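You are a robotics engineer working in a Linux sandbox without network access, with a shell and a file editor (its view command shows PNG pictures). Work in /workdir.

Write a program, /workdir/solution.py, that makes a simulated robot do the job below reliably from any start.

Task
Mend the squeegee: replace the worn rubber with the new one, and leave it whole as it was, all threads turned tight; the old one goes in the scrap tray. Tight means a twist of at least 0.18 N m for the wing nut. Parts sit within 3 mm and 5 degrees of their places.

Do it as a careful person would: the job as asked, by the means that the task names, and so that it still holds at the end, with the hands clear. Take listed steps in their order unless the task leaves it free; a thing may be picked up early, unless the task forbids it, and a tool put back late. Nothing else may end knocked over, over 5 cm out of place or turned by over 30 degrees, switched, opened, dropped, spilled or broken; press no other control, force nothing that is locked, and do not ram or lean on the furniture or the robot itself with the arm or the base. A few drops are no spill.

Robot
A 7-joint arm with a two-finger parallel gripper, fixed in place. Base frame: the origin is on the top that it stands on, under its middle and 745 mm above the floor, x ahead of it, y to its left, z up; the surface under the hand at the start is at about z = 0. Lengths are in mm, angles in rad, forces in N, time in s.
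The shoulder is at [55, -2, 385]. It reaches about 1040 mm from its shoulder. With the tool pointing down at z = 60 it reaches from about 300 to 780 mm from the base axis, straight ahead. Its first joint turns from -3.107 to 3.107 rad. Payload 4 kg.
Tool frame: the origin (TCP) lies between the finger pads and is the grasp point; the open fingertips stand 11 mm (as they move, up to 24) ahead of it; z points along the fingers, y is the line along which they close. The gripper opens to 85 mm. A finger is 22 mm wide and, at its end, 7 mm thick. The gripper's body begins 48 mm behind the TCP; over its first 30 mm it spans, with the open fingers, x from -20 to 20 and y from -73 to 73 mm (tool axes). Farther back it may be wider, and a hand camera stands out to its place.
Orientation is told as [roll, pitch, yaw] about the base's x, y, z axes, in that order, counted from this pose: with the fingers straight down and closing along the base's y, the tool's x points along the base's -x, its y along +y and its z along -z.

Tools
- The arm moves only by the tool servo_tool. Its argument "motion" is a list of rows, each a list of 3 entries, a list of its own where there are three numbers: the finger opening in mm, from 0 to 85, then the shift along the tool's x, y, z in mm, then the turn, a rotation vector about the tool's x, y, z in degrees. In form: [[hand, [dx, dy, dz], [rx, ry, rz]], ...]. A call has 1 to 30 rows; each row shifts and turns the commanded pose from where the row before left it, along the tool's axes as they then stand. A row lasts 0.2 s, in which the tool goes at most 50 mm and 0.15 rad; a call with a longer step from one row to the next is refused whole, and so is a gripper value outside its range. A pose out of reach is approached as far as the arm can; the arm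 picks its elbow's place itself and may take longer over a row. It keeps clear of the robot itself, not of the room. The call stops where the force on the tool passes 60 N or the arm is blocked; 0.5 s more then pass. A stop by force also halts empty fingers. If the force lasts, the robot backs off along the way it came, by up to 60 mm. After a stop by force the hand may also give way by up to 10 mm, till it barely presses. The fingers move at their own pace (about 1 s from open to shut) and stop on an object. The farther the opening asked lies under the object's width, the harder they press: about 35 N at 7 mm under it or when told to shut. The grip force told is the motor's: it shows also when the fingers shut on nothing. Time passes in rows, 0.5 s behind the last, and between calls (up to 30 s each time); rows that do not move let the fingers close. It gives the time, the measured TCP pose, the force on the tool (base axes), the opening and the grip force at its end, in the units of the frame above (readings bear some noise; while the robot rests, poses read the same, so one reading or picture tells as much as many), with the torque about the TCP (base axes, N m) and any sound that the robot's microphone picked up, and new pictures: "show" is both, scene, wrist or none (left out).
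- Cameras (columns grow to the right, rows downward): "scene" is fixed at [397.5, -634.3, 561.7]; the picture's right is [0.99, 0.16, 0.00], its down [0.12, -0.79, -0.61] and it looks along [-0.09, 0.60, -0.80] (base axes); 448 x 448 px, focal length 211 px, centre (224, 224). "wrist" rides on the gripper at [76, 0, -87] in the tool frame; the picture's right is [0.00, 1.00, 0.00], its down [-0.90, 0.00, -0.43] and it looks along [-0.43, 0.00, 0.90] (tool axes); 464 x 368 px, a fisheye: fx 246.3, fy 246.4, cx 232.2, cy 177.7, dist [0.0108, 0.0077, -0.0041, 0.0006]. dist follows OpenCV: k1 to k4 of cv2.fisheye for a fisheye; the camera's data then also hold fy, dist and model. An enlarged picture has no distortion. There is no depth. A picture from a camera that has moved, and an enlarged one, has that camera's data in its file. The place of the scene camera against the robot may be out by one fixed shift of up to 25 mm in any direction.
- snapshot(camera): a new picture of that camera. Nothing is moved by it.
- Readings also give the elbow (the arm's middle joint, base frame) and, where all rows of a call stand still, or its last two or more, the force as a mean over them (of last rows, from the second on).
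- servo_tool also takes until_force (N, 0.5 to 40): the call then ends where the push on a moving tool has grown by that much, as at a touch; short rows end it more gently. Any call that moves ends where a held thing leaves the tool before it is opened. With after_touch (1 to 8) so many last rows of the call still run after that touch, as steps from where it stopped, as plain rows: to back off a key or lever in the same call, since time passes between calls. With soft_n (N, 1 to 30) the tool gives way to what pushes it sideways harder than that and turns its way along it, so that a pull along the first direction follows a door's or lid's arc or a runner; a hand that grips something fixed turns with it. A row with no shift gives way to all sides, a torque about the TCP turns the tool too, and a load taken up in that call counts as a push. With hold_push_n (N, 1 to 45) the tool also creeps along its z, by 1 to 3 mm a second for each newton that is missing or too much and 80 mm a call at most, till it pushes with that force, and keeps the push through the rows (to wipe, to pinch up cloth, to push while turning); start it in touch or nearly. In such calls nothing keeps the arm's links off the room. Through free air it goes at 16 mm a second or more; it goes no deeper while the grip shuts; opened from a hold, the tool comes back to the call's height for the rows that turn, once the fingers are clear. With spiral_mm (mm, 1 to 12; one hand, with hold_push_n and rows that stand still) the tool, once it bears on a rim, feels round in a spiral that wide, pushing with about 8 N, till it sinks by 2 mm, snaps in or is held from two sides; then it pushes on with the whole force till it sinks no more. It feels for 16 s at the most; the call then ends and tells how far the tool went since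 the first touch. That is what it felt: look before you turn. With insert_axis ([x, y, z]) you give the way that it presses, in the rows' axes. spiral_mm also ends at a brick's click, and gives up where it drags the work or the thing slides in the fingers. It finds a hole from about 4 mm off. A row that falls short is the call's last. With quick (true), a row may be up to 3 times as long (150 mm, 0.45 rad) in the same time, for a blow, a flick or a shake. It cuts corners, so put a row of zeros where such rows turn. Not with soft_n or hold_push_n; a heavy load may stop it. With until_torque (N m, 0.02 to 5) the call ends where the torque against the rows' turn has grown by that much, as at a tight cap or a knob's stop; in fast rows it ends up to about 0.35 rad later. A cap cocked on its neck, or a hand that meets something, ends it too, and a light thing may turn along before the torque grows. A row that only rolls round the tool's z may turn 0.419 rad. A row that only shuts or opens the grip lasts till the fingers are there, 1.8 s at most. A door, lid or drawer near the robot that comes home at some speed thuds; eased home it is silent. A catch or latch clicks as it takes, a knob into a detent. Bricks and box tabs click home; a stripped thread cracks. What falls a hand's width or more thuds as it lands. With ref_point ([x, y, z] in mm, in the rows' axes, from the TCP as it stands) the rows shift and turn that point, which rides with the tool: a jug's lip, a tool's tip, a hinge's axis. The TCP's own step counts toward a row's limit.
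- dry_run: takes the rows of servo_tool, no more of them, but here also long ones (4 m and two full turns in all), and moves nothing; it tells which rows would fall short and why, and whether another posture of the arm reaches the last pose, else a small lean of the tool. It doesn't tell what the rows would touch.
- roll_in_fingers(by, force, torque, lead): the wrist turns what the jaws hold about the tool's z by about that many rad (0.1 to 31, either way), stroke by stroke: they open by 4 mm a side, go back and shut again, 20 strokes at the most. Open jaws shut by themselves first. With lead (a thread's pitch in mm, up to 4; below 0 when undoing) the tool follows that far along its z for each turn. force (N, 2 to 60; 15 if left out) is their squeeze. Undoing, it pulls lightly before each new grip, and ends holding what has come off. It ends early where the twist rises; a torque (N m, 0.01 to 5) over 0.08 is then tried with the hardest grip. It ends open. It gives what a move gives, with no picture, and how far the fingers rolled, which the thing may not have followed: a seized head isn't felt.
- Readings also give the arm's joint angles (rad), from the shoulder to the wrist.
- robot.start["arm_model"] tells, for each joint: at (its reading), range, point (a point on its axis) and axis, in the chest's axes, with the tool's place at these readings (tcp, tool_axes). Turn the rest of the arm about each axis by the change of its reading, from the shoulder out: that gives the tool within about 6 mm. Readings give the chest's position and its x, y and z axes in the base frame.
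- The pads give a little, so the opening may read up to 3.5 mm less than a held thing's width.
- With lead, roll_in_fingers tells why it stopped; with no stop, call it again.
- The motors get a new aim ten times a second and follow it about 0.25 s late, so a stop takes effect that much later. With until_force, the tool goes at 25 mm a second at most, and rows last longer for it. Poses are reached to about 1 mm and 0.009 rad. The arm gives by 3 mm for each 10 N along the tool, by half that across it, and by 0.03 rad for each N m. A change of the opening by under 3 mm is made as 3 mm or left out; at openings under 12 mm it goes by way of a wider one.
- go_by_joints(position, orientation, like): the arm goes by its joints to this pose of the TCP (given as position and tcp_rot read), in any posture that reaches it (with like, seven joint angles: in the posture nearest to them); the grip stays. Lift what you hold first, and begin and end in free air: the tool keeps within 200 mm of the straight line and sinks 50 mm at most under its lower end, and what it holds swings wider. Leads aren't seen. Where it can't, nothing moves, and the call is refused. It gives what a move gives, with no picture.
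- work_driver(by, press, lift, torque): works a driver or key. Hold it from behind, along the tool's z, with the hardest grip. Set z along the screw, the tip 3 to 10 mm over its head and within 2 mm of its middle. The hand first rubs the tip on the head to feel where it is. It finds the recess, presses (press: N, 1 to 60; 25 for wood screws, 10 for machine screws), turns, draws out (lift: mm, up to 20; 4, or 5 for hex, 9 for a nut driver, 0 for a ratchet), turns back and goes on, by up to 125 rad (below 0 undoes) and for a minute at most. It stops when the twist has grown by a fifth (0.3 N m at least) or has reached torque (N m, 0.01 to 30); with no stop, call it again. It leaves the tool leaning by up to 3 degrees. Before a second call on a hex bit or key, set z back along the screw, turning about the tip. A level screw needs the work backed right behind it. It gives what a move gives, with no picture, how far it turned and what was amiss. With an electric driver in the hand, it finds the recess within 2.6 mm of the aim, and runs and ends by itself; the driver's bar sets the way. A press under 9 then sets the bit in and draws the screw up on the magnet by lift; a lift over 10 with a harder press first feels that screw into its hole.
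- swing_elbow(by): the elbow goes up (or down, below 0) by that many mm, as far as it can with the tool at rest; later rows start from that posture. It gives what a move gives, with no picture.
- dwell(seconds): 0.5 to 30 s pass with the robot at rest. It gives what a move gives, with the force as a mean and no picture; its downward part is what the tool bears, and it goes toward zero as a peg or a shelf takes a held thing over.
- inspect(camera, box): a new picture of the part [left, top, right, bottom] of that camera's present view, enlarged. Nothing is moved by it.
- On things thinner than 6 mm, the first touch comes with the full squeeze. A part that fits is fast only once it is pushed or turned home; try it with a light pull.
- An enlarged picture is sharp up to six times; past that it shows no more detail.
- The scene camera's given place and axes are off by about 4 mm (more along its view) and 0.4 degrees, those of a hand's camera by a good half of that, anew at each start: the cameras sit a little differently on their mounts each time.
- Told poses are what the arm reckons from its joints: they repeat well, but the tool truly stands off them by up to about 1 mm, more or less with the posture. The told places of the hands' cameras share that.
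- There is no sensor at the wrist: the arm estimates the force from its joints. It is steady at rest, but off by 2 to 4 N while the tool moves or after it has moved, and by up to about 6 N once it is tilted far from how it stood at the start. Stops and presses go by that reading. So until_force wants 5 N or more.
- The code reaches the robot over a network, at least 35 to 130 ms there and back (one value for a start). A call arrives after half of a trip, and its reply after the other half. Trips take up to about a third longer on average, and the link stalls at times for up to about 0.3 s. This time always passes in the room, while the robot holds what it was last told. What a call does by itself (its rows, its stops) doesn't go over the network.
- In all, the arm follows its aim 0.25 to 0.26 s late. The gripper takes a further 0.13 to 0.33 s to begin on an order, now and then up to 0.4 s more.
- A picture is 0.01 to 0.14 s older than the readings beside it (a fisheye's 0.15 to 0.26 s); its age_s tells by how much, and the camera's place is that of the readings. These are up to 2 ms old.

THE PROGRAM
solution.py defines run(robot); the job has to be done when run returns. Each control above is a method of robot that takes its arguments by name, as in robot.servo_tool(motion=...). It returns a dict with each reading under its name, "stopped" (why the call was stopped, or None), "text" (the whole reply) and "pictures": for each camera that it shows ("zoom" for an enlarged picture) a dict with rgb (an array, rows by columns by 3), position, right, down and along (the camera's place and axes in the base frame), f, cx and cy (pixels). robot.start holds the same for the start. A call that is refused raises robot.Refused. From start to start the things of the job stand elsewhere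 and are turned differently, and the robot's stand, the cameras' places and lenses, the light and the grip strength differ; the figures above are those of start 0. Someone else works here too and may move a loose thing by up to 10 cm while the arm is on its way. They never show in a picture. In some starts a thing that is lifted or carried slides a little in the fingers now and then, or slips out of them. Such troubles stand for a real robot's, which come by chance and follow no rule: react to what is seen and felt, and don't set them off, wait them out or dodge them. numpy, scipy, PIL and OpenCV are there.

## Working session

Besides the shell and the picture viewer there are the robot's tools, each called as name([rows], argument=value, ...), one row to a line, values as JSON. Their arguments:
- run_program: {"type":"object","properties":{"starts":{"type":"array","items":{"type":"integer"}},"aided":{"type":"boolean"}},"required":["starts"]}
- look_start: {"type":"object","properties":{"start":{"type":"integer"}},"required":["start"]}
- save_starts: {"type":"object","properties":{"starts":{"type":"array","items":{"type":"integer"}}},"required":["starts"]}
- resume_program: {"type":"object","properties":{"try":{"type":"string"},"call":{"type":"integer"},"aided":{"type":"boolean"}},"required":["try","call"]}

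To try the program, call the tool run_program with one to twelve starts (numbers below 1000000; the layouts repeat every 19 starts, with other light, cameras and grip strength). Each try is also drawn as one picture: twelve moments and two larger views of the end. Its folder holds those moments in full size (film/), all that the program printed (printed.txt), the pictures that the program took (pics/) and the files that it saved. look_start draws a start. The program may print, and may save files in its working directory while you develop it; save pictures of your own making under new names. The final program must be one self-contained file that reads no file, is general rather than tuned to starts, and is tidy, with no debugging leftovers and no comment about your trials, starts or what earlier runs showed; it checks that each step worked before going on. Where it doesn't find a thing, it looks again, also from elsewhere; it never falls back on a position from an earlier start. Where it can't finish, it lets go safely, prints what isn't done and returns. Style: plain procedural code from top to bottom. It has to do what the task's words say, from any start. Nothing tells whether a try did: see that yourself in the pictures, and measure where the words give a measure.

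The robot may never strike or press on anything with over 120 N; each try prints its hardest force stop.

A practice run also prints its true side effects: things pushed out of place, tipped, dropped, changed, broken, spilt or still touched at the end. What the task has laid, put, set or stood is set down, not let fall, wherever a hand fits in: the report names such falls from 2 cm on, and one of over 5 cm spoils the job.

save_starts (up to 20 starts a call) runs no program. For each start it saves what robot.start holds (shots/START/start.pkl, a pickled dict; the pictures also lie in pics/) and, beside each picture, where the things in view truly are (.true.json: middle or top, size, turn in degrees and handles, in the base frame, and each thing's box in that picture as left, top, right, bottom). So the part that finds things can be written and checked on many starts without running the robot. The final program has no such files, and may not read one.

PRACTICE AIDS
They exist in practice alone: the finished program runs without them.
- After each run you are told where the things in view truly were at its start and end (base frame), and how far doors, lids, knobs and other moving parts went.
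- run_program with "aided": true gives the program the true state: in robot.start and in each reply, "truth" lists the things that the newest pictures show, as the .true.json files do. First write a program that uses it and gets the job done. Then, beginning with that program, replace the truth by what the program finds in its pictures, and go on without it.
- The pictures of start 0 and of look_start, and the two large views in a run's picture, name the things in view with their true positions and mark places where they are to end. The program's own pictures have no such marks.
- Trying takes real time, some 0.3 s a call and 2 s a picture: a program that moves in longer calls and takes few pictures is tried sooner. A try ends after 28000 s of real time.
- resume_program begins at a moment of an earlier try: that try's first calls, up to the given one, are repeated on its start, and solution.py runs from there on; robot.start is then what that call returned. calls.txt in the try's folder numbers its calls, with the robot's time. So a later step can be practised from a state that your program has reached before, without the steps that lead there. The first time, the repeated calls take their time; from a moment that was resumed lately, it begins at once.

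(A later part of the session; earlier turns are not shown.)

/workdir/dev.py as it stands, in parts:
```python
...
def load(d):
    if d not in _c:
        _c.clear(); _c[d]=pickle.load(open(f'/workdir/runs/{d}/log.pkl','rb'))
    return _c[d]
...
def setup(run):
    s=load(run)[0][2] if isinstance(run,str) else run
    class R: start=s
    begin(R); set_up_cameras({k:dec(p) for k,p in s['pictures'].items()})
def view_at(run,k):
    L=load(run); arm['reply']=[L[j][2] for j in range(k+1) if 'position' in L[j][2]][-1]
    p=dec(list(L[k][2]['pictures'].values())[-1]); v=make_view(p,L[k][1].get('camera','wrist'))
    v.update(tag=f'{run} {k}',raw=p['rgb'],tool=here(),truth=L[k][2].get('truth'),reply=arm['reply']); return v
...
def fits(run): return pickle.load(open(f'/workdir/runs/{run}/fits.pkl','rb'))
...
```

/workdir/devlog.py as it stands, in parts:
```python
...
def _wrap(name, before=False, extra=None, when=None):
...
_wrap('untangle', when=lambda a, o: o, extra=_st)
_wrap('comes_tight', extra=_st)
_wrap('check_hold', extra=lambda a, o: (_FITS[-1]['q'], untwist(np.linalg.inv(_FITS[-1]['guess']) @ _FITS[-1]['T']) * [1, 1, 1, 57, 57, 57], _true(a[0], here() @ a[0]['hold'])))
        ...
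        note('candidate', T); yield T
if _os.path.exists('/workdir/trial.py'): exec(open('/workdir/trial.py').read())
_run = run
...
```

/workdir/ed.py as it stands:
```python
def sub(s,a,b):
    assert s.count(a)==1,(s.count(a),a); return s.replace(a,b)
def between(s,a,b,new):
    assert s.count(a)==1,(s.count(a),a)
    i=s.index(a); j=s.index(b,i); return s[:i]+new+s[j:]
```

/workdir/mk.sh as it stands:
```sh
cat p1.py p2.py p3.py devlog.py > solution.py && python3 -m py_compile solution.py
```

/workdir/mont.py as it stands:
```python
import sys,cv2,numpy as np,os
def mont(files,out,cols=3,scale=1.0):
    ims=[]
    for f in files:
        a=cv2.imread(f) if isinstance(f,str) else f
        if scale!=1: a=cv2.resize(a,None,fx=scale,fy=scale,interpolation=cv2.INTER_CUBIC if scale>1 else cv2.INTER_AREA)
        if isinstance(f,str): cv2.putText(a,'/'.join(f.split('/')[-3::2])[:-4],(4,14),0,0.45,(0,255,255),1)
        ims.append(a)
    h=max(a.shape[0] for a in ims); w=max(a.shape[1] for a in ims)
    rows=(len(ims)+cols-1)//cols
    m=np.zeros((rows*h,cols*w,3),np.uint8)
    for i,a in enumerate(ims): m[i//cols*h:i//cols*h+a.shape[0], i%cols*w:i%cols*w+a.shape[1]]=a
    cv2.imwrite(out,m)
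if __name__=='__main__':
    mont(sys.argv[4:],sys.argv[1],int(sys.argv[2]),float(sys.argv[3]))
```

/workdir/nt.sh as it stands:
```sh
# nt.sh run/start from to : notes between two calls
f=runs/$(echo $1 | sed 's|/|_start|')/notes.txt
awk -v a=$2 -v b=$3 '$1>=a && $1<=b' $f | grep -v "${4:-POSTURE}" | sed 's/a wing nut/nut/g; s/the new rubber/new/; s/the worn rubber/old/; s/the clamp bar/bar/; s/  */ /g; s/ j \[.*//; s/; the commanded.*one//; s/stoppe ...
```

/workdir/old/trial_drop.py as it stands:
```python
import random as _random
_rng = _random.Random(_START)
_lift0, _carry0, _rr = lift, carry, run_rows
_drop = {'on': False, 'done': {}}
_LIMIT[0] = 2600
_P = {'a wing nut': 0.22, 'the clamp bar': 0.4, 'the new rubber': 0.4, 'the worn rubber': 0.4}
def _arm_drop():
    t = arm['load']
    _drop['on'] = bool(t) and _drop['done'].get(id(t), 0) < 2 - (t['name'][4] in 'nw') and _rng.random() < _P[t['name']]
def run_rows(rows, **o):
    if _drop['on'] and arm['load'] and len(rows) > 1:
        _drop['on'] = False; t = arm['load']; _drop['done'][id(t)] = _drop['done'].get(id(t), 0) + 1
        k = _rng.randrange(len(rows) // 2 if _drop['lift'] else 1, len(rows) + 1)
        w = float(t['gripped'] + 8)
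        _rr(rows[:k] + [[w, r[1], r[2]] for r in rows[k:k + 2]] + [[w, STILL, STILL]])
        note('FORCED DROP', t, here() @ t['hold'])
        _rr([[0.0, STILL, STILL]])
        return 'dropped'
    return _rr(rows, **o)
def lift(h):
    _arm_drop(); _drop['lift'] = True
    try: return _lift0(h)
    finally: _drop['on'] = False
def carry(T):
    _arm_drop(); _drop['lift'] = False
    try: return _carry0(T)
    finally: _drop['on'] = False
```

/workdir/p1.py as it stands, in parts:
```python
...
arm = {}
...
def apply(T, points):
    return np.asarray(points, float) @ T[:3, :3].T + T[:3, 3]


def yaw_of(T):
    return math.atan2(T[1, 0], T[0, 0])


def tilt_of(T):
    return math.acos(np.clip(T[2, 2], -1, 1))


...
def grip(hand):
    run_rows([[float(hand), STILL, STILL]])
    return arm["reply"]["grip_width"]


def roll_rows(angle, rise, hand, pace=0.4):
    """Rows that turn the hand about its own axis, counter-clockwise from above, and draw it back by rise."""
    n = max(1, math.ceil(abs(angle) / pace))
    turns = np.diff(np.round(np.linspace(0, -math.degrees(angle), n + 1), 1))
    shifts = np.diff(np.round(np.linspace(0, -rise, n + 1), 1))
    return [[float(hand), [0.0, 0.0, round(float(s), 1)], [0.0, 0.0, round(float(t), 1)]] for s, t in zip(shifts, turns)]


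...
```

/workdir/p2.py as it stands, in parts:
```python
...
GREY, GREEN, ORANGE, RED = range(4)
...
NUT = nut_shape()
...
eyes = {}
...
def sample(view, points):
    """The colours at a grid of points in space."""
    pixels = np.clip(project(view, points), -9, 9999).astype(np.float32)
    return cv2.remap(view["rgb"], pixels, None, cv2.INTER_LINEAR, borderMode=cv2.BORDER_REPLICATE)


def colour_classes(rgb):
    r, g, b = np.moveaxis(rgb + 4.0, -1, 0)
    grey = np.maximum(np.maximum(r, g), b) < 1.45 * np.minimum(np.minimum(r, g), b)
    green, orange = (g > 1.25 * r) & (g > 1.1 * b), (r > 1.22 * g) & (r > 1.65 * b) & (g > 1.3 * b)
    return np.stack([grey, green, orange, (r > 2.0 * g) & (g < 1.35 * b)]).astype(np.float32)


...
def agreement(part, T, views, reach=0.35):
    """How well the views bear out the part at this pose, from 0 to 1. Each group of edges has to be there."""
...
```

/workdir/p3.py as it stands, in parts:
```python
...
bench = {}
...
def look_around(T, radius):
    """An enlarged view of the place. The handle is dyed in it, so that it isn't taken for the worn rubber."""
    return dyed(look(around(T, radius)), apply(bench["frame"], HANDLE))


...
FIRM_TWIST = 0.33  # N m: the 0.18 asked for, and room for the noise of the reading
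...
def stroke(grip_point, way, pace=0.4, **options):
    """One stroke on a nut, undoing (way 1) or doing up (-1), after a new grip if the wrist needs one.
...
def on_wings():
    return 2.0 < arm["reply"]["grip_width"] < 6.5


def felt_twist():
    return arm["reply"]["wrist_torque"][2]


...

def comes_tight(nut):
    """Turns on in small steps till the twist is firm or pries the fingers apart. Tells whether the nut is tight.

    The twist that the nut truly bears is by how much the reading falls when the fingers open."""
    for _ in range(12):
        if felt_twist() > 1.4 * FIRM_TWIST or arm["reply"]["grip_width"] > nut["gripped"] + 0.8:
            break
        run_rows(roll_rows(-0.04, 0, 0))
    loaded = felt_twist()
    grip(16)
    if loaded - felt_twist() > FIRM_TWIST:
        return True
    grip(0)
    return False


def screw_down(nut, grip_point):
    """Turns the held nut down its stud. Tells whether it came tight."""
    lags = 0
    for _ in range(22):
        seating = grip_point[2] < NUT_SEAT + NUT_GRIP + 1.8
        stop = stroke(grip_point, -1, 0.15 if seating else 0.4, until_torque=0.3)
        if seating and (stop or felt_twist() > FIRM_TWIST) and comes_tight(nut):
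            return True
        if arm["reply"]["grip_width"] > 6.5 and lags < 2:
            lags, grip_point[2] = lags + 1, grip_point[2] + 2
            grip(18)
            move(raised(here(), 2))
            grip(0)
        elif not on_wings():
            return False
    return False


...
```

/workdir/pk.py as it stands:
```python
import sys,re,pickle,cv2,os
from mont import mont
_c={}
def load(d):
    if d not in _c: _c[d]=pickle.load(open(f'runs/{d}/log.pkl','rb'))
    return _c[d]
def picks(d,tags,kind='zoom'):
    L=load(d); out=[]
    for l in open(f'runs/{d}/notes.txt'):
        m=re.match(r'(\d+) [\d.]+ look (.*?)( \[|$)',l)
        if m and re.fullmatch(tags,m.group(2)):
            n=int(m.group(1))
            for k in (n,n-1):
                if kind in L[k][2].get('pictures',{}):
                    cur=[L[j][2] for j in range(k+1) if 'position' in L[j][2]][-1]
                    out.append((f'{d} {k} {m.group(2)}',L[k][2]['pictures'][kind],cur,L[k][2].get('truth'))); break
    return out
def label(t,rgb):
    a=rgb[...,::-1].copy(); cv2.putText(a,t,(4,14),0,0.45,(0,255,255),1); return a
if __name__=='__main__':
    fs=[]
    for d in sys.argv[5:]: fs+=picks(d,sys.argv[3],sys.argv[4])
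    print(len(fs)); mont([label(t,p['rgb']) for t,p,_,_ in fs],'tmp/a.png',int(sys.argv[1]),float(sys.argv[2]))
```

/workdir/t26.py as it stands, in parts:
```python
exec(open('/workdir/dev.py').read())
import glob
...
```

```bash
cd /workdir && cat > x1.py <<'E'
from ed import *
s=open('p3.py').read()
s=between(s,'def comes_tight','def screw_down','''def borne_twist():
    """Opens the fingers. The twist that the nut truly bore is by how much the reading falls."""
    loaded = felt_twist()
    grip(16)
    return loaded - felt_twist()


def comes_tight(nut):
    """Turns on in small steps for as long as the nut resists. Tells whether it came tight; if not, the fingers hold it again."""
    for _ in range(4):
        if felt_twist() < FIRM_TWIST and arm["reply"]["grip_width"] < nut["gripped"] + 0.8:
            run_rows(roll_rows(-0.04, 0, 0))
    for _ in range(12):
        borne = borne_twist()
        if borne > FIRM_TWIST:
            return True
        grip(0)
        if borne < FIRM_TWIST / 3 or not on_wings():
            break
        run_rows(roll_rows(-0.04, 0, 0))
    return False


''')
s=sub(s,'''        stop = stroke(grip_point, -1, 0.15 if seating else 0.4, until_torque=0.3)
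        if seating and (stop or felt_twist() > FIRM_TWIST) and comes_tight(nut):''','''        stroke(grip_point, -1, 0.11 if seating else 0.4, until_torque=0.3)
        if seating and on_wings() and comes_tight(nut):''')
s=sub(s,'''    for _ in range(22):
        seating''','''    for _ in range(26):
        seating''')
open('p3.py','w').write(s)
s=open('devlog.py').read()
s=sub(s,"_wrap('comes_tight', extra=_st)","_wrap('comes_tight', extra=_st); _wrap('borne_twist')")
open('devlog.py','w').write(s)
s=open('old/trial_drop.py').read()
s=s.replace('_LIMIT[0] = 2600','_LIMIT[0] = 4500').replace("'a wing nut': 0.22","'a wing nut': 0.3")
open('trial.py','w').write(s)
E
python3 x1.py && sh mk.sh
```

```text
(no output)
```

run_program(starts=[570,571,572,573,575,577,578,579,581,583,585,588], aided=true)

```text
start 570: the program ran to its end; ended at 1595 s after 885 calls; force stops 0; side effects: none; picture: runs/017_start570/film.png
truly, at the start (base frame, mm): new rubber middle [48.0, -285.0, 14.0], turned -118.0 degrees; clamp bar middle [360.0, -235.0, 39.0], turned 0.0 degrees; wing nut middle [285.0, -235.0, 54.0], turned 0.0 degrees; wing nut middle [360.0, -235.0, 54.0], turned 0.0 degrees; wing nut middle [435.0, -235.0, 54.0], turned 0.0 degrees; worn rubber middle [360.0, -246.0, 29.0], turned 0.0 degrees; scrap top [680.0, -235.0, 4.0], turned 0.0 degrees; wooden rest middle [-1.0, -192.0, 8.0], turned 7.0 degrees; squeegee handle middle [360.0, -200.0, 34.0], turned 0.0 degrees
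truly, at the end (base frame, mm): new rubber middle [360.0, -246.0, 28.0], turned 0.0 degrees; clamp bar middle [360.0, -235.0, 39.0], turned 0.0 degrees; wing nut middle [284.0, -235.0, 54.0], turned -118.0 degrees; wing nut middle [359.0, -235.0, 54.0], turned 62.0 degrees; wing nut middle [434.0, -235.0, 54.0], turned 70.0 degrees; worn rubber middle [684.0, -233.0, 9.0], turned 0.0 degrees; scrap top [680.0, -235.0, 4.0], turned 0.0 degrees; squeegee handle middle [359.0, -199.0, 34.0], turned 0.0 degrees; leaflet middle [380.0, 82.0, 133.0], turned 8.0 degrees; scrap tray middle [680.0, -235.0, 13.0], turned 0.0 degrees; wooden rest middle [0.0, -192.0, 8.0], turned 7.0 degrees
The squeegee is mended.

start 571: the program ran to its end; ended at 1964 s after 1121 calls; force stops 0; side effects: none; picture: runs/017_start571/film.png
truly, at the start (base frame, mm): new rubber middle [179.0, 306.0, 21.0], turned 1.0 degrees; clamp bar middle [460.0, 215.0, 39.0], turned 0.0 degrees; wing nut middle [460.0, 215.0, 54.0], turned 0.0 degrees; wing nut middle [535.0, 215.0, 54.0], turned 0.0 degrees; worn rubber middle [460.0, 204.0, 29.0], turned 0.0 degrees; scrap top [780.0, 215.0, 4.0], turned 0.0 degrees; wooden rest middle [179.0, 306.0, 8.0], turned 1.0 degrees; squeegee handle middle [460.0, 250.0, 34.0], turned 0.0 degrees; leaflet middle [543.0, 459.0, 133.0], turned -2.0 degrees
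truly, at the end (base frame, mm): new rubber middle [460.0, 205.0, 28.0], turned 0.0 degrees; clamp bar middle [460.0, 216.0, 39.0], turned 0.0 degrees; wing nut middle [384.0, 215.0, 54.0], turned 137.0 degrees; wing nut middle [459.0, 215.0, 54.0], turned 129.0 degrees; wing nut middle [534.0, 214.0, 54.0], turned -56.0 degrees; worn rubber middle [781.0, 219.0, 9.0], turned 0.0 degrees; scrap top [781.0, 215.0, 4.0], turned 0.0 degrees; squeegee handle middle [459.0, 250.0, 34.0], turned 0.0 degrees; leaflet middle [543.0, 459.0, 133.0], turned -2.0 degrees; wooden rest middle [179.0, 306.0, 8.0], turned 1.0 degrees; scrap tray middle [781.0, 215.0, 13.0], turned 0.0 degrees
The squeegee is mended.

start 572: the program ran to its end; ended at 1605 s after 864 calls; force stops 0; side effects: none; picture: runs/017_start572/film.png
truly, at the start (base frame, mm): new rubber middle [200.0, 301.0, 14.0], turned 91.0 degrees; clamp bar middle [360.0, 215.0, 39.0], turned 0.0 degrees; wing nut middle [285.0, 215.0, 54.0], turned 0.0 degrees; worn rubber middle [360.0, 204.0, 29.0], turned 0.0 degrees; scrap top [680.0, 215.0, 4.0], turned 0.0 degrees; wooden rest middle [40.0, 194.0, 8.0], turned 0.0 degrees; squeegee handle middle [360.0, 250.0, 34.0], turned 0.0 degrees; leaflet middle [481.0, 485.0, 133.0], turned 6.0 degrees
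truly, at the end (base frame, mm): new rubber middle [358.0, 205.0, 28.0], turned 0.0 degrees; clamp bar middle [359.0, 215.0, 39.0], turned -1.0 degrees; wing nut middle [284.0, 215.0, 54.0], turned 146.0 degrees; wing nut middle [359.0, 215.0, 54.0], turned -45.0 degrees; wing nut middle [434.0, 214.0, 54.0], turned 128.0 degrees; worn rubber middle [683.0, 217.0, 9.0], turned 0.0 degrees; scrap top [681.0, 215.0, 4.0], turned 0.0 degrees; squeegee handle middle [359.0, 250.0, 34.0], turned 0.0 degrees; leaflet middle [481.0, 485.0, 133.0], turned 6.0 degrees; wooden rest middle [40.0, 194.0, 8.0], turned 0.0 degrees; scrap tray middle [681.0, 215.0, 13.0], turned 0.0 degrees
The squeegee is mended.

start 573: the program ran to its end; ended at 2027 s after 1146 calls; force stops 0; side effects: none; picture: runs/017_start573/film.png
truly, at the start (base frame, mm): new rubber middle [318.0, -381.0, 5.0], turned -173.0 degrees; clamp bar middle [460.0, -135.0, 39.0], turned 0.0 degrees; wing nut middle [385.0, -135.0, 54.0], turned 0.0 degrees; wing nut middle [460.0, -135.0, 54.0], turned 0.0 degrees; wing nut middle [535.0, -135.0, 54.0], turned 0.0 degrees; worn rubber middle [460.0, -146.0, 29.0], turned 0.0 degrees; scrap top [780.0, -135.0, 4.0], turned 0.0 degrees; wooden rest middle [306.0, -265.0, 8.0], turned -31.0 degrees; squeegee handle middle [460.0, -100.0, 34.0], turned 0.0 degrees
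truly, at the end (base frame, mm): new rubber middle [459.0, -146.0, 28.0], turned 0.0 degrees; clamp bar middle [460.0, -135.0, 39.0], turned 0.0 degrees; wing nut middle [385.0, -135.0, 54.0], turned 77.0 degrees; wing nut middle [460.0, -135.0, 54.0], turned 81.0 degrees; wing nut middle [535.0, -135.0, 54.0], turned 78.0 degrees; worn rubber middle [782.0, -135.0, 9.0], turned 0.0 degrees; scrap top [781.0, -135.0, 4.0], turned 0.0 degrees; squeegee handle middle [460.0, -99.0, 34.0], turned 0.0 degrees; wooden rest middle [306.0, -265.0, 8.0], turned -31.0 degrees; leaflet middle [379.0, 186.0, 133.0], turned -3.0 degrees; scrap tray middle [781.0, -135.0, 13.0], turned 0.0 degrees
The squeegee is mended.

start 575: the program ran to its end; ended at 1606 s after 856 calls; force stops 0; side effects: none; picture: runs/017_start575/film.png
truly, at the start (base frame, mm): new rubber middle [294.0, 277.0, 14.0], turned -81.0 degrees; clamp bar middle [460.0, 215.0, 39.0], turned 0.0 degrees; wing nut middle [385.0, 215.0, 54.0], turned 0.0 degrees; wing nut middle [460.0, 215.0, 54.0], turned 0.0 degrees; wing nut middle [535.0, 215.0, 54.0], turned 0.0 degrees; worn rubber middle [460.0, 204.0, 29.0], turned 0.0 degrees; scrap top [780.0, 215.0, 4.0], turned 0.0 degrees; leaflet middle [546.0, 528.0, 133.0], turned 5.0 degrees; squeegee handle middle [460.0, 250.0, 34.0], turned 0.0 degrees; wooden rest middle [140.0, 194.0, 8.0], turned 0.0 degrees
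truly, at the end (base frame, mm): new rubber middle [459.0, 204.0, 28.0], turned 180.0 degrees; clamp bar middle [459.0, 215.0, 39.0], turned 0.0 degrees; wing nut middle [384.0, 215.0, 54.0], turned 139.0 degrees; wing nut middle [459.0, 215.0, 54.0], turned -49.0 degrees; wing nut middle [534.0, 214.0, 54.0], turned 130.0 degrees; worn rubber middle [782.0, 218.0, 9.0], turned 0.0 degrees; scrap top [781.0, 215.0, 4.0], turned 0.0 degrees; squeegee handle middle [459.0, 250.0, 34.0], turned 0.0 degrees; leaflet middle [546.0, 528.0, 133.0], turned 5.0 degrees; scrap tray middle [781.0, 215.0, 13.0], turned 0.0 degrees; wooden rest middle [137.0, 192.0, 8.0], turned 0.0 degrees
The squeegee is mended.

start 577: the program ran to its end; ended at 2015 s after 1183 calls; force stops 0; side effects: none; picture: runs/017_start577/film.png
truly, at the start (base frame, mm): new rubber middle [243.0, -351.0, 5.0], turned 165.0 degrees; clamp bar middle [460.0, -235.0, 39.0], turned 0.0 degrees; wing nut middle [385.0, -235.0, 54.0], turned 0.0 degrees; wing nut middle [460.0, -235.0, 54.0], turned 0.0 degrees; wing nut middle [535.0, -235.0, 54.0], turned 0.0 degrees; worn rubber middle [460.0, -246.0, 29.0], turned 0.0 degrees; scrap top [780.0, -235.0, 4.0], turned 0.0 degrees; squeegee handle middle [460.0, -200.0, 34.0], turned 0.0 degrees; wooden rest middle [140.0, -256.0, 8.0], turned 0.0 degrees
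truly, at the end (base frame, mm): new rubber middle [459.0, -246.0, 28.0], turned 0.0 degrees; clamp bar middle [460.0, -235.0, 39.0], turned -1.0 degrees; wing nut middle [384.0, -235.0, 54.0], turned 71.0 degrees; wing nut middle [459.0, -235.0, 54.0], turned 81.0 degrees; wing nut middle [534.0, -236.0, 54.0], turned 69.0 degrees; worn rubber middle [785.0, -230.0, 9.0], turned -2.0 degrees; scrap top [780.0, -223.0, 4.0], turned 4.0 degrees; squeegee handle middle [460.0, -200.0, 34.0], turned 0.0 degrees; leaflet middle [454.0, 69.0, 133.0], turned -13.0 degrees; scrap tray middle [780.0, -223.0, 13.0], turned 4.0 degrees; wooden rest middle [140.0, -256.0, 8.0], turned 0.0 degrees
The squeegee is mended.

start 578: the program ran to its end; ended at 1535 s after 813 calls; force stops 0; side effects: none; picture: runs/017_start578/film.png
truly, at the start (base frame, mm): new rubber middle [828.0, 259.0, 21.0], turned -160.0 degrees; clamp bar middle [490.0, 235.0, 39.0], turned 180.0 degrees; wing nut middle [415.0, 235.0, 54.0], turned 180.0 degrees; worn rubber middle [490.0, 246.0, 29.0], turned 180.0 degrees; scrap top [170.0, 235.0, 4.0], turned 180.0 degrees; scrap tray middle [170.0, 235.0, 13.0], turned 180.0 degrees
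truly, at the end (base frame, mm): new rubber middle [490.0, 246.0, 28.0], turned 180.0 degrees; clamp bar middle [490.0, 235.0, 39.0], turned -180.0 degrees; wing nut middle [565.0, 234.0, 54.0], turned -42.0 degrees; wing nut middle [490.0, 235.0, 54.0], turned -44.0 degrees; wing nut middle [415.0, 235.0, 54.0], turned -45.0 degrees; worn rubber middle [168.0, 234.0, 9.0], turned 180.0 degrees; scrap top [170.0, 235.0, 4.0], turned 180.0 degrees; squeegee handle middle [490.0, 199.0, 34.0], turned 180.0 degrees; leaflet middle [538.0, -99.0, 133.0], turned -176.0 degrees; scrap tray middle [170.0, 235.0, 13.0], turned 180.0 degrees; wooden rest middle [828.0, 258.0, 8.0], turned -160.0 degrees
The squeegee is mended.

start 579: the program ran to its end; ended at 2766 s after 2088 calls; force stops 0; side effects: none; picture: runs/017_start579/film.png
truly, at the start (base frame, mm): new rubber middle [187.0, -309.0, 21.0], turned -10.0 degrees; clamp bar middle [410.0, -185.0, 39.0], turned 0.0 degrees; wing nut middle [335.0, -185.0, 54.0], turned 0.0 degrees; wing nut middle [410.0, -185.0, 54.0], turned 0.0 degrees; wing nut middle [485.0, -185.0, 54.0], turned 0.0 degrees; worn rubber middle [410.0, -196.0, 29.0], turned 0.0 degrees; scrap top [730.0, -185.0, 4.0], turned 0.0 degrees; squeegee handle middle [410.0, -150.0, 34.0], turned 0.0 degrees; wooden rest middle [187.0, -309.0, 8.0], turned -10.0 degrees
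truly, at the end (base frame, mm): new rubber middle [520.0, -416.0, 21.0], turned 83.0 degrees; clamp bar middle [371.0, -392.0, 6.0], turned 0.0 degrees; wing nut middle [454.0, -290.0, 9.0], turned 30.0 degrees; wing nut middle [508.0, -290.0, 9.0], turned 31.0 degrees; worn rubber middle [732.0, -183.0, 9.0], turned 0.0 degrees; scrap top [731.0, -186.0, 4.0], turned 0.0 degrees; wooden rest middle [539.0, -402.0, 8.0], turned 84.0 degrees; scrap tray middle [731.0, -186.0, 13.0], turned 0.0 degrees; squeegee handle middle [409.0, -149.0, 34.0], turned 0.0 degrees
Stopped, because a wing nut can't be found or reached. Not done: fit the new rubber, fit the clamp bar, screw the wing nuts tight, check the squeegee.

start 581: the program ran to its end; ended at 2425 s after 1390 calls; force stops 0; side effects: none; picture: runs/017_start581/film.png
truly, at the start (base frame, mm): new rubber middle [386.0, 207.0, 5.0], turned 76.0 degrees; clamp bar middle [285.0, 360.0, 39.0], turned 90.0 degrees; wing nut middle [285.0, 285.0, 54.0], turned 90.0 degrees; wing nut middle [285.0, 360.0, 54.0], turned 90.0 degrees; wing nut middle [285.0, 435.0, 54.0], turned 90.0 degrees; worn rubber middle [296.0, 360.0, 29.0], turned 90.0 degrees; scrap top [285.0, 680.0, 4.0], turned 90.0 degrees; wooden rest middle [314.0, 52.0, 8.0], turned 98.0 degrees; squeegee handle middle [249.0, 360.0, 34.0], turned 90.0 degrees
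truly, at the end (base frame, mm): new rubber middle [296.0, 360.0, 28.0], turned 89.0 degrees; clamp bar middle [285.0, 360.0, 39.0], turned 90.0 degrees; wing nut middle [284.0, 285.0, 54.0], turned 158.0 degrees; wing nut middle [285.0, 360.0, 54.0], turned -20.0 degrees; wing nut middle [285.0, 435.0, 54.0], turned -17.0 degrees; worn rubber middle [285.0, 681.0, 9.0], turned 90.0 degrees; scrap top [285.0, 681.0, 4.0], turned 90.0 degrees; squeegee handle middle [249.0, 360.0, 34.0], turned 90.0 degrees; leaflet middle [-7.0, 455.0, 133.0], turned 70.0 degrees; wooden rest middle [314.0, 52.0, 8.0], turned 98.0 degrees; scrap tray middle [285.0, 681.0, 13.0], turned 90.0 degrees
The squeegee is mended.

start 583: the program ran to its end; ended at 1424 s after 772 calls; force stops 0; side effects: none; picture: runs/017_start583/film.png
truly, at the start (base frame, mm): new rubber middle [142.0, -297.0, 21.0], turned 2.0 degrees; clamp bar middle [460.0, -235.0, 39.0], turned 0.0 degrees; wing nut middle [385.0, -235.0, 54.0], turned 0.0 degrees; wing nut middle [460.0, -235.0, 54.0], turned 0.0 degrees; wing nut middle [535.0, -235.0, 54.0], turned 0.0 degrees; worn rubber middle [460.0, -246.0, 29.0], turned 0.0 degrees; scrap top [780.0, -235.0, 4.0], turned 0.0 degrees; wooden rest middle [142.0, -297.0, 8.0], turned 2.0 degrees; squeegee handle middle [460.0, -200.0, 34.0], turned 0.0 degrees
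truly, at the end (base frame, mm): new rubber middle [461.0, -246.0, 28.0], turned 0.0 degrees; clamp bar middle [460.0, -235.0, 39.0], turned 0.0 degrees; wing nut middle [385.0, -235.0, 54.0], turned 72.0 degrees; wing nut middle [460.0, -235.0, 54.0], turned 71.0 degrees; wing nut middle [535.0, -236.0, 54.0], turned 78.0 degrees; worn rubber middle [781.0, -232.0, 9.0], turned 0.0 degrees; scrap top [780.0, -235.0, 4.0], turned 0.0 degrees; squeegee handle middle [460.0, -200.0, 34.0], turned 0.0 degrees; leaflet middle [593.0, 81.0, 133.0], turned 0.0 degrees; scrap tray middle [780.0, -235.0, 13.0], turned 0.0 degrees; wooden rest middle [143.0, -299.0, 8.0], turned 1.0 degrees
The squeegee is mended.

start 585: the program ran to its end; ended at 1504 s after 802 calls; force stops 0; side effects: none; picture: runs/017_start585/film.png
truly, at the start (base frame, mm): new rubber middle [240.0, -306.0, 5.0], turned 175.0 degrees; clamp bar middle [460.0, -185.0, 39.0], turned 0.0 degrees; wing nut middle [385.0, -185.0, 54.0], turned 0.0 degrees; wing nut middle [460.0, -185.0, 54.0], turned 0.0 degrees; wing nut middle [535.0, -185.0, 54.0], turned 0.0 degrees; worn rubber middle [460.0, -196.0, 29.0], turned 0.0 degrees; scrap top [780.0, -185.0, 4.0], turned 0.0 degrees; leaflet middle [399.0, 63.0, 133.0], turned 0.0 degrees; squeegee handle middle [460.0, -150.0, 34.0], turned 0.0 degrees; scrap tray middle [780.0, -185.0, 13.0], turned 0.0 degrees
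truly, at the end (base frame, mm): new rubber middle [459.0, -195.0, 28.0], turned 0.0 degrees; clamp bar middle [458.0, -185.0, 39.0], turned 0.0 degrees; wing nut middle [384.0, -185.0, 54.0], turned -98.0 degrees; wing nut middle [459.0, -185.0, 54.0], turned -97.0 degrees; wing nut middle [534.0, -186.0, 54.0], turned 70.0 degrees; worn rubber middle [780.0, -183.0, 9.0], turned 1.0 degrees; scrap top [780.0, -185.0, 4.0], turned 0.0 degrees; squeegee handle middle [459.0, -150.0, 34.0], turned 0.0 degrees; leaflet middle [399.0, 63.0, 133.0], turned 0.0 degrees; scrap tray middle [780.0, -185.0, 13.0], turned 0.0 degrees; wooden rest middle [140.0, -206.0, 8.0], turned 0.0 degrees
The squeegee is mended.

start 588: the program ran to its end; ended at 1456 s after 799 calls; force stops 0; side effects: none; picture: runs/017_start588/film.png
truly, at the start (base frame, mm): new rubber middle [223.0, -245.0, 7.0], turned -133.0 degrees; clamp bar middle [456.0, 124.0, 39.0], turned 45.0 degrees; wing nut middle [403.0, 71.0, 54.0], turned 45.0 degrees; wing nut middle [456.0, 124.0, 54.0], turned 45.0 degrees; wing nut middle [509.0, 177.0, 54.0], turned 45.0 degrees; worn rubber middle [464.0, 116.0, 29.0], turned 45.0 degrees; scrap top [682.0, 350.0, 4.0], turned 45.0 degrees; squeegee handle middle [431.0, 149.0, 34.0], turned 45.0 degrees; wooden rest middle [252.0, -151.0, 8.0], turned 35.0 degrees
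truly, at the end (base frame, mm): new rubber middle [463.0, 115.0, 28.0], turned 45.0 degrees; clamp bar middle [455.0, 123.0, 39.0], turned 45.0 degrees; wing nut middle [402.0, 70.0, 54.0], turned 121.0 degrees; wing nut middle [456.0, 123.0, 54.0], turned 123.0 degrees; wing nut middle [509.0, 176.0, 54.0], turned 126.0 degrees; worn rubber middle [682.0, 352.0, 9.0], turned 45.0 degrees; scrap top [683.0, 350.0, 4.0], turned 45.0 degrees; squeegee handle middle [431.0, 148.0, 34.0], turned 45.0 degrees; leaflet middle [325.0, 374.0, 133.0], turned 44.0 degrees; scrap tray middle [683.0, 350.0, 13.0], turned 45.0 degrees; wooden rest middle [255.0, -149.0, 8.0], turned 36.0 degrees
The squeegee is mended.
```

```bash
cd /workdir; ls trial.py; grep -c FORCED runs/017_start*/notes.txt | tr '\n' ' '; echo; grep -nE "FORCED|LOST|SEARCH|> transfer|> park_nut|park_nut =|> fit_nut|fit_nut =|take |rake|transfer =" runs/017_start579/notes.txt | sed 's/^[0-9]*://; s/ j \[.*//; s/a wing nut/nut/g; s/the new rubber/new/; s/the worn rubber/old/; s/the clamp bar/bar/; s/  */ /g; s/ F \[.*\] Tz [-0-9.]*//' | cut -c1-150 | head -90
```

```text
trial.py
runs/017_start570/notes.txt:5 runs/017_start571/notes.txt:4 runs/017_start572/notes.txt:5 runs/017_start573/notes.txt:5 runs/017_start575/notes.txt:5 runs/017_start577/notes.txt:5 runs/017_start578/notes.txt:6 runs/017_start579/notes.txt:4 runs/017_start581/notes.txt:6 runs/017_start583/notes.txt:4 runs/017_start585/notes.txt:4 runs/017_start588/notes.txt:4 
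53 68 > park_nut nut
73 93 take nut = True ([0.34, 0.2, 35.7] lean 0.01 roll 0.61 p [335.1, -184.7, 80.8] w 3.7
130 223 park_nut = True
130 223 > park_nut nut
150 249 take nut = True ([0.01, 0.25, 36.0] lean 0.0 roll 0.49 p [410.0, -185.0, 81.5] w 3.7
197 375 FORCED DROP nut <98.9 -105.0 49.0 y-149.7 t0.1>
200 379 LOST nut <98.9 -105.0 0.0 y-149.7 t0.0>
206 383 park_nut = True
206 383 > park_nut nut
226 410 take nut = True ([-0.16, -0.21, 36.5] lean 0.0 roll 0.41 p [484.1, -184.6, 81.4] w 3.7
272 539 FORCED DROP nut <88.3 0.4 65.2 y-113.6 t0.0>
275 542 LOST nut <88.3 0.4 33.0 y-113.6 t0.0>
287 553 SEARCH nut <88.3 0.4 33.0 y-113.6 t0.0>
1046 1396 SEARCH nut <-130.5 -164.5 4.3 y141.5 t63.2>
1078 1436 take nut = True ([-8.52, 3.54, 13.33] lean 1.12 roll -0.55 p [276.2, -359.5, 27.6] w 14.3
1105 1470 SEARCH nut <170.6 -113.4 22.0 y-34.1 t81.8>
1141 1512 SEARCH nut <179.1 -130.0 15.8 y-164.0 t64.2>
1187 1567 take nut = False ([-16.53, 0.43, 28.16] lean 0.8 roll -2.5 p [561.5, -330.8, 87.2] w 13.9
1209 1607 take nut = False ([-20.37, 0.26, 24.45] lean 1.0 roll -2.54 p [570.8, -334.3, 91.5] w 13.9
1231 1644 take nut = False ([-25.88, -0.43, 42.51] lean 0.8 roll -2.39 p [550.2, -338.1, 97.0] w 13.9
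1246 1667 SEARCH nut <179.2 -135.1 18.1 y133.3 t69.1>
1571 2043 take nut = False ([-28.63, 0.1, 34.16] lean 0.9 roll 2.24 p [579.0, -494.4, 89.4] w 13.9
1577 2051 SEARCH nut <156.2 -347.2 13.9 y143.2 t77.5>
1649 2142 take nut = False ([-22.19, -0.03, 29.15] lean 0.89 roll 2.19 p [586.1, -451.8, 85.5] w 13.9
1670 2175 take nut = False ([-20.3, -0.93, 34.67] lean 0.9 roll 2.18 p [587.6, -446.5, 85.4] w 13.9
1716 2234 take nut = False ([-20.01, 0.1, 30.16] lean 0.8 roll 2.24 p [586.6, -462.8, 86.3] w 13.9
1716 2234 park_nut = False
1723 2246 > transfer bar (<-39.0 -207.0 0.0 y-0.0 t0.0>)
1734 2262 take bar = True ([0.1, 0.14, 25.8] lean 0.0 roll 0.48 p [408.8, -184.0, 58.9] w 23.9
1735 2264 FORCED DROP bar <-1.0 -0.3 58.6 y-0.0 t0.1>
1738 2269 LOST bar <-1.1 -0.3 33.0 y-0.0 t0.0>
1738 2269 transfer = False
1750 2283 > transfer bar (<-39.0 -207.0 0.0 y-0.0 t0.0>)
1761 2300 take bar = True ([0.25, 0.17, 25.5] lean 0.0 roll 0.49 p [408.8, -184.7, 58.6] w 23.9
1770 2316 transfer = True
1782 2330 > transfer old (<322.2 11.8 4.0 y0.1 t0.0> <322.2 -10.2 4.0 y-179.9 t0.0>)
1793 2347 take old = True ([-0.21, -10.14, 23.3] lean 0.01 roll 0.52 p [409.2, -195.4, 47.4] w 47.7
1795 2353 FORCED DROP old <322.4 11.8 57.5 y-0.2 t0.4>
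1798 2358 LOST old <322.4 11.8 0.0 y-0.2 t0.0>
1798 2358 transfer = False
1816 2375 > transfer old (<322.4 12.1 4.0 y-0.0 t0.0> <322.4 -9.9 4.0 y180.0 t0.0>)
1827 2390 take old = True ([-0.42, -11.03, 22.8] lean 0.0 roll 0.27 p [732.5, -179.6, 27.0] w 48.0
1836 2405 transfer = True
1848 2417 > park_nut nut
1876 2456 take nut = False ([-21.23, -0.09, 27.95] lean 0.9 roll 2.18 p [584.5, -451.6, 77.3] w 13.9
1904 2496 take nut = False ([-27.58, -0.58, 34.3] lean 0.9 roll 2.2 p [579.4, -449.6, 88.4] w 13.6
1926 2529 take nut = False ([-25.16, 1.11, 39.7] lean 0.9 roll 2.14 p [579.8, -443.2, 87.6] w 13.9
1948 2564 take nut = False ([-23.46, -0.58, 21.41] lean 0.89 roll 2.13 p [576.2, -461.0, 81.6] w 13.9
1982 2611 take nut = False ([-30.71, -0.12, 35.53] lean 0.9 roll 2.17 p [570.5, -448.5, 89.6] w 13.9
2004 2645 take nut = False ([-29.81, -0.57, 38.75] lean 0.9 roll 2.13 p [576.6, -445.9, 87.7] w 13.6
2026 2680 take nut = False ([-20.87, -0.66, 30.16] lean 0.9 roll 2.09 p [577.4, -453.1, 77.1] w 13.9
2059 2724 take nut = False ([-25.34, -1.15, 25.53] lean 0.9 roll 2.13 p [570.7, -459.9, 77.1] w 13.6
2087 2764 take nut = False ([-30.47, 2.93, 37.61] lean 0.91 roll 2.1 p [570.2, -445.8, 79.3] w 14.3
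2087 2764 park_nut = False
```

```bash
cd /workdir && cat > t28.py <<'E'
exec(open('/workdir/dev.py').read())
run=sys.argv[1].replace('/','_start'); a,b=int(sys.argv[2]),int(sys.argv[3]); L=load(run); setup(run)
F=[f['frame'] for f in fits(run) if f['frame'] is not None][-1]; bench['frame']=F
last={}
for k in range(a,min(b,len(L))):
    for x in L[k][2].get('truth') or []:
        if 'centre' not in x: continue
        p=apply(np.linalg.inv(F),x['centre']); key=x['name']
        seen=last.setdefault(key,[])
        if all(np.linalg.norm(p-q)>6 for q in seen):
            seen.append(p); print(k,key,p.round(),'yaw',round((x['yaw']-math.degrees(yaw_of(F))+180)%360-180),'tilt',x.get('tilt'))
E
python3 t28.py 017/579 270 2100; sh nt.sh 017/579 270 340 | head -20; grep -E "study" runs/017_start579/notes.txt | awk '$1>280 && $1<1100' | sed 's/.*= (//' | awk '{print $1}' | sort -n | awk '{a[int($1*20)/20]++} END{for(k in a) print k,a[k]}' | sort -n | tr '\n' ';'
```

```text
270 new rubber [-223. -123.   21.] yaw -10 tilt 0
270 clamp bar [-1.  1. 39.] yaw 0 tilt 0
270 wing nut [  44. -105.    9.] yaw 30 tilt 0
270 wing nut [  98. -105.    9.] yaw 31 tilt 0
270 wing nut [74.  1. 65.] yaw 66 tilt 1
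270 worn rubber [ -1. -10.  29.] yaw 0 tilt 0
270 squeegee handle [-1. 36. 34.] yaw 0 tilt 0
270 scrap tray [320.  -1.  13.] yaw 0 tilt 0
270 leaflet [ 38. 286. 133.] yaw 4 tilt 0
270 wooden rest [-223. -123.    8.] yaw -10 tilt 0
271 wing nut [88.  1. 65.] yaw 66 tilt 1
272 wing nut [80.  1. 56.] yaw 87 tilt 49
1078 new rubber [-232. -120.   21.] yaw -10 tilt 0
1080 new rubber [-235. -126.   47.] yaw -7 tilt 4
1080 wooden rest [-222. -129.   35.] yaw -4 tilt 4
1081 new rubber [ 135. -227.   29.] yaw 91 tilt 31
1081 wooden rest [ 149. -212.   23.] yaw 91 tilt 31
1082 wooden rest [ 147. -214.   15.] yaw 90 tilt 14
1083 new rubber [ 133. -229.   23.] yaw 92 tilt 10
1084 wooden rest [ 143. -214.    8.] yaw 90 tilt 1
1715 new rubber [ 127. -231.   21.] yaw 90 tilt 0
1735 wing nut [ 57. -13.  48.] yaw 138 tilt 152
1762 clamp bar [-2. -0. 64.] yaw 0 tilt 0
1762 wing nut [ 22. -34.  11.] yaw -161 tilt 20
1763 clamp bar [ -39. -208.   65.] yaw 0 tilt 0
1763 wing nut [ 25. -41.   9.] yaw -156 tilt 0
1766 clamp bar [ -38. -207.   38.] yaw 0 tilt 1
1768 clamp bar [ -39. -207.    6.] yaw 0 tilt 0
1794 worn rubber [ -1. -11.  63.] yaw 0 tilt 0
1795 worn rubber [324.   4.   9.] yaw 0 tilt 0
1828 worn rubber [324.   4.  63.] yaw 1 tilt 0
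1832 worn rubber [323.   1.  42.] yaw 0 tilt 1
1873 wooden rest [ 137. -216.    8.] yaw 88 tilt 0
1875 new rubber [ 120. -231.   21.] yaw 87 tilt 0
2057 new rubber [ 114. -232.   20.] yaw 85 tilt 0
2057 wooden rest [ 131. -218.    8.] yaw 85 tilt 0
271 537 comes_off = True p [498.5, -184.2, 91.9] F [-2.3, 0.7, 0.4] Tz 0.05 w 3.7
272 539 FORCED DROP nut <88.3 0.4 65.2 y-113.6 t0.0>
275 542 LOST nut <88.3 0.4 33.0 y-113.6 t0.0>
275 542 unscrew nut = False
287 553 study nut = (0.31 <79.3 -6.0 30.7 y-134.8 t7.9>) err [-1.5, -5.4, -16.1] yaw -42 tilt 49
287 553 SEARCH nut <88.3 0.4 33.0 y-113.6 t0.0>
290 558 candidate <88.5 -4.0 10.1 y15.0 t113.7>
308 575 study nut = (0.35 <115.8 5.1 17.0 y48.5 t118.8>) err [41.1, -1.1, -43.5] yaw -38 tilt 49
308 575 candidate <85.7 39.3 38.8 y5.5 t119.1>
320 586 study nut = (0.34 <79.2 41.8 34.2 y13.2 t121.2>) err [-0.5, 33.3, -26.6] yaw -74 tilt 49
323 591 candidate <-15.1 -23.4 59.0 y8.3 t114.1>
329 597 study nut = (0.27 <-13.3 -21.6 59.0 y6.2 t113.0>) err [-93.0, -31.0, -0.6] yaw -81 tilt 49
329 597 candidate <-9.7 -14.8 38.5 y10.8 t112.9>
335 602 study nut = (0.34 <-7.9 -13.0 37.8 y-1.5 t112.5>) err [-88.0, -22.5, -21.7] yaw -88 tilt 49
338 607 candidate <53.3 -108.8 26.2 y-150.9 t1.3>
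0.15 1;0.2 6;0.25 6;0.3 16;0.35 12;0.4 5;0.45 3;0.55 2;0.75 1;0.8 2;
```

```bash
cd /workdir && cat > t29.py <<'E'
exec(open('/workdir/dev.py').read())
import glob,re
from multiprocessing import Pool
PTS=np.array([[s*x,0,z] for s in(-1,1) for x,z in((9,7),(12,10),(13.5,14),(4.5,5))],float)
def one(d):
    run=d[5:]; setup(run); Fs=fits(run); last={}; out=[]
    for f in Fs:
        if f['part']=='a wing nut' and len(f['calls'])==2:
            k=tuple(f['calls'])
            if k not in last or f['q']>last[k]['q']: last[k]=f
    for k,f in last.items():
        if f['q']<0.42: continue
        eyes['wrist']['error']=f['error']; V=[view_at(run,c) for c in k]
        tr=[x for v in V for x in (v['truth'] or []) if x['name']=='wing nut']
        mid=apply(f['T'],[0,0,9.25]); err=min([np.linalg.norm(mid-x['centre']) for x in tr],default=99)
        rgb=np.vstack([sample(v,apply(f['T'],PTS)[None])[0] for v in V])
        g=colour_classes(rgb)[GREY].mean()
        each=[agreement(NUT,f['T'],[v]) for v in V]
        B=np.linalg.inv(f['frame'])@f['T']
        out.append((run,k[1],f['q'],err,g,min(each),*B[:3,3],math.degrees(tilt_of(B))))
    return out
ds=[d for d in sorted(glob.glob('runs/01[2347]_start*')) if os.path.exists(d+'/fits.pkl')]
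with Pool(8) as p: R=[r for o in p.map(one,ds) for r in o]
pickle.dump(R,open('tmp/nutfits.pkl','wb'))
A=np.array([r[2:] for r in R]); t=A[:,1]<4
print('true',t.sum(),'q',np.percentile(A[t,0],[0,0.5,1,2,5,50]),'grey',np.percentile(A[t,2],[0,0.5,1,2,5,50]),'each',np.percentile(A[t,3],[0,0.5,1,2,5,50]))
print('false',(~t).sum())
for r in sorted([r for r in R if r[3]>=4],key=lambda r:-r[2])[:30]: print(r[0],r[1],np.round(r[2:],2))
print('weak true')
for r in sorted([r for r in R if r[3]<4],key=lambda r:r[2])[:14]: print(r[0],r[1],np.round(r[2:],2))
E
nproc; time python3 t29.py
```

```text
2
true 1396 q [0.43 0.49 0.54 0.59 0.72 0.8 ] grey [0.19 0.44 0.5  0.75 0.81 1.  ] each [0.34 0.38 0.41 0.5  0.69 0.77]
false 150
017_start581 734 [   0.84   99.      1.      0.82   69.39 -133.18    8.42   99.03]
017_start581 777 [   0.82   99.      1.      0.81   65.02 -132.44    7.58   95.66]
017_start581 768 [   0.81   99.      1.      0.8    64.43 -131.73    6.43   95.52]
017_start581 749 [   0.81   99.      1.      0.8    68.65 -132.18    6.76   98.6 ]
017_start581 762 [   0.81   99.      1.      0.8    64.93 -132.08    7.58   96.13]
017_start581 740 [   0.8    99.      1.      0.78   68.48 -132.03    6.35   98.64]
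017_start581 709 [   0.79   99.      1.      0.79   69.24 -128.69    7.41   98.78]
017_start581 703 [   0.79   99.      1.      0.78   69.69 -129.08    8.3    98.7 ]
017_start581 718 [   0.77   99.      1.      0.75   69.25 -128.86    7.58   98.6 ]
017_start581 852 [   0.76   99.      1.      0.75    7.05 -186.77    0.58    1.18]
014_start117 1174 [  0.75  99.     0.94   0.75  43.15 -34.85   1.15   1.43]
017_start581 818 [   0.74   99.      1.      0.73   64.75 -138.43    8.31   98.01]
017_start581 824 [   0.73   99.      1.      0.73   64.72 -138.54    8.11   97.66]
017_start581 790 [   0.72   99.      1.      0.7    67.11 -137.23    8.6   101.27]
017_start581 796 [   0.72   99.      1.      0.69   66.88 -136.72    7.89  101.16]
017_start581 833 [   0.7    99.      1.      0.67   64.61 -137.97    7.42   97.93]
017_start581 805 [   0.7    99.      1.      0.68   66.58 -136.78    7.93   97.34]
017_start579 1882 [   0.66  190.06    0.      0.43  145.98 -298.06   11.49   77.05]
017_start579 1975 [   0.65  189.07    0.      0.43  140.13 -298.48    9.69   74.76]
017_start579 1643 [   0.64  195.71    0.      0.46  164.92 -297.77   19.27   75.16]
017_start579 1966 [   0.63  190.36    0.      0.44  141.09 -299.45   11.95   75.02]
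017_start579 1932 [   0.63  191.22    0.      0.43  145.37 -299.28   12.39   74.98]
017_start579 2053 [   0.63  190.99    0.      0.49  144.12 -299.39    8.59   74.89]
017_start579 2019 [   0.63  193.2     0.      0.49  149.31 -300.17   10.71   75.91]
017_start579 2038 [   0.63  191.92    0.      0.44  146.32 -299.7     7.65   75.86]
017_start579 1697 [   0.63  196.01    0.      0.47  164.95 -297.95   18.87   72.42]
017_start579 1634 [   0.62  195.81    0.      0.43  165.06 -297.75   19.17   75.42]
017_start579 1941 [   0.62  192.44    0.      0.48  149.8  -299.31   12.46   75.27]
017_start579 1682 [   0.62  197.33    0.      0.43  165.67 -298.85   21.6    72.52]
017_start579 1869 [   0.62  193.38    0.      0.47  159.5  -297.52   11.72   75.83]
weak true
013_start115 138 [  0.43   1.18   1.     0.4  -39.68 -44.75   0.27   2.24]
013_start123 1122 [  0.45   1.62   0.81   0.38  21.66 -34.21   1.25   1.52]
014_start114 979 [  0.48   1.23   0.81   0.34  12.92 -29.03  -0.2    1.76]
013_start123 1083 [  0.48   1.4    0.81   0.46  21.47 -33.99   0.64   1.61]
013_start123 1098 [  0.48   1.4    0.81   0.45  21.34 -34.02   0.57   2.3 ]
013_start123 1104 [  0.49   1.57   0.81   0.46  20.77 -33.88  -0.38   1.63]
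014_start114 973 [  0.49   1.1    0.81   0.34  13.05 -29.23   0.02   1.54]
013_start123 1077 [  0.49   1.96   0.88   0.43  21.61 -33.97   1.44   2.44]
013_start123 1116 [  0.49   2.04   0.81   0.46  21.83 -34.07   1.54   2.45]
014_start122 1187 [  0.49   1.15   1.     0.49  40.3  -46.57   2.88   9.14]
013_start117 543 [  0.5    0.8    0.88   0.47  -9.76 -44.21   3.39   7.99]
013_start117 566 [  0.51   1.06   1.     0.47  -8.76 -46.64   2.67   8.53]
013_start117 549 [  0.53   0.7    0.81   0.5   -9.95 -45.7    4.24   6.12]
013_start123 281 [  0.54   1.85   0.94   0.42 -21.18 -41.03   4.25  24.83]
real	0m26.461s
user	0m45.016s
sys	0m4.578s
```

```bash
cd /workdir && python3 - <<'E'
import pickle,numpy as np
np.set_printoptions(suppress=True,linewidth=200)
R=pickle.load(open('tmp/nutfits.pkl','rb'))
print('false & grey')
for r in sorted([r for r in R if r[3]>=4 and r[3]!=99 and r[4]>0.3],key=lambda r:-r[2])[:22]: print(r[0],r[1],np.round(r[2:],2))
print('true & not grey')
for r in sorted([r for r in R if r[3]<4],key=lambda r:r[4])[:18]: print(r[0],r[1],np.round(r[2:],2))
E
```

```text
false & grey
017_start579 1306 [   0.61   11.89    1.      0.36  102.97 -102.39   10.63    5.85]
013_start132 1201 [   0.59    7.35    1.      0.38  115.87 -107.41   14.98  114.44]
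017_start579 344 [   0.58   13.25    1.      0.33   49.8  -102.21   11.73    5.15]
017_start579 2074 [   0.58  189.28    0.88    0.43  142.38 -297.82    0.83   76.68]
017_start579 362 [   0.58   14.42    1.      0.32   50.37 -102.02   12.81    6.09]
017_start579 425 [   0.57   12.64    1.      0.34   49.22 -102.38   11.35    5.34]
017_start579 1450 [   0.57   13.6     1.      0.33   49.6  -102.38   12.17    4.47]
017_start579 1288 [   0.56   13.66    1.      0.3   104.11 -101.78   12.38   10.05]
017_start577 340 [   0.55   13.58    1.      0.31   50.47 -103.91   12.36    5.98]
017_start577 358 [   0.55   13.29    1.      0.28   50.23 -104.03   12.14    5.62]
013_start114 581 [   0.55    5.69    1.      0.37   49.64 -108.32   12.74   97.79]
013_start122 361 [ 0.53  9.67  1.    0.35  5.45  0.09 36.87  4.12]
012_start31 356 [ 0.53 10.1   0.88  0.36 84.06 -4.1  35.94  2.92]
012_start31 245 [  0.52  17.17   0.75   0.33  25.48 -33.01  19.15  25.84]
013_start122 343 [ 0.52  9.55  1.    0.32 79.88 -1.39 36.67  3.4 ]
017_start579 1558 [   0.5   240.09    0.56    0.38  154.88 -347.56   17.47   78.85]
017_start579 1564 [   0.5   239.96    0.62    0.34  156.18 -347.16   13.86   77.54]
013_start132 971 [  0.49   6.14   1.     0.31  22.25 -57.33   1.06  97.76]
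012_start19 629 [  0.49  17.57   0.69   0.46 -27.13 -35.72  -1.06   2.89]
014_start115 406 [ 0.48  9.36  1.    0.27 -5.16 -0.49 36.52  3.46]
012_start31 254 [  0.48  16.95   0.75   0.28  26.01 -34.55  19.76  27.54]
013_start116 574 [ 0.48 13.62  1.    0.29 67.67  1.47 33.28  3.31]
true & not grey
014_start132 310 [  0.85   1.32   0.19   0.85 -40.28 -48.29   9.31 114.2 ]
014_start132 301 [  0.86   1.65   0.25   0.84 -39.93 -48.36  10.04 114.31]
014_start117 826 [  0.76   1.8    0.31   0.72  63.23 -43.53   9.64 103.65]
012_start21 177 [  0.85   0.65   0.38   0.84   1.96 -46.87   7.6   97.68]
012_start21 239 [  0.85   0.5    0.38   0.84   1.89 -46.75   7.05  97.64]
014_start117 835 [  0.75   0.85   0.38   0.69  62.59 -43.08   8.86 103.51]
012_start21 168 [  0.85   1.42   0.44   0.84   1.75 -46.42   5.9   97.65]
012_start21 257 [  0.86   0.58   0.44   0.86   2.   -46.96   7.41  97.88]
012_start21 187 [  0.84   0.59   0.5    0.84   1.94 -46.95   7.32  97.72]
012_start21 196 [  0.84   0.79   0.5    0.82   2.12 -47.11   7.65  97.79]
012_start21 204 [  0.86   0.87   0.5    0.85   1.88 -47.04   7.74  97.81]
012_start21 213 [  0.86   0.52   0.5    0.86   1.85 -46.75   7.14  97.78]
012_start21 221 [  0.84   2.04   0.5    0.84   1.86 -47.61   8.87  97.95]
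012_start21 230 [  0.86   0.87   0.5    0.85   1.93 -47.09   7.79  97.86]
012_start21 248 [  0.85   0.92   0.5    0.84   1.84 -46.52   6.38  97.4 ]
012_start21 266 [  0.86   0.55   0.5    0.85   1.97 -46.92   7.31  97.72]
012_start21 162 [  0.59   0.96   0.69   0.45   1.7  -46.46   6.9  100.43]
012_start22 149 [  0.83   0.76   0.69   0.81 -38.44 -25.32  34.47   6.91]
```

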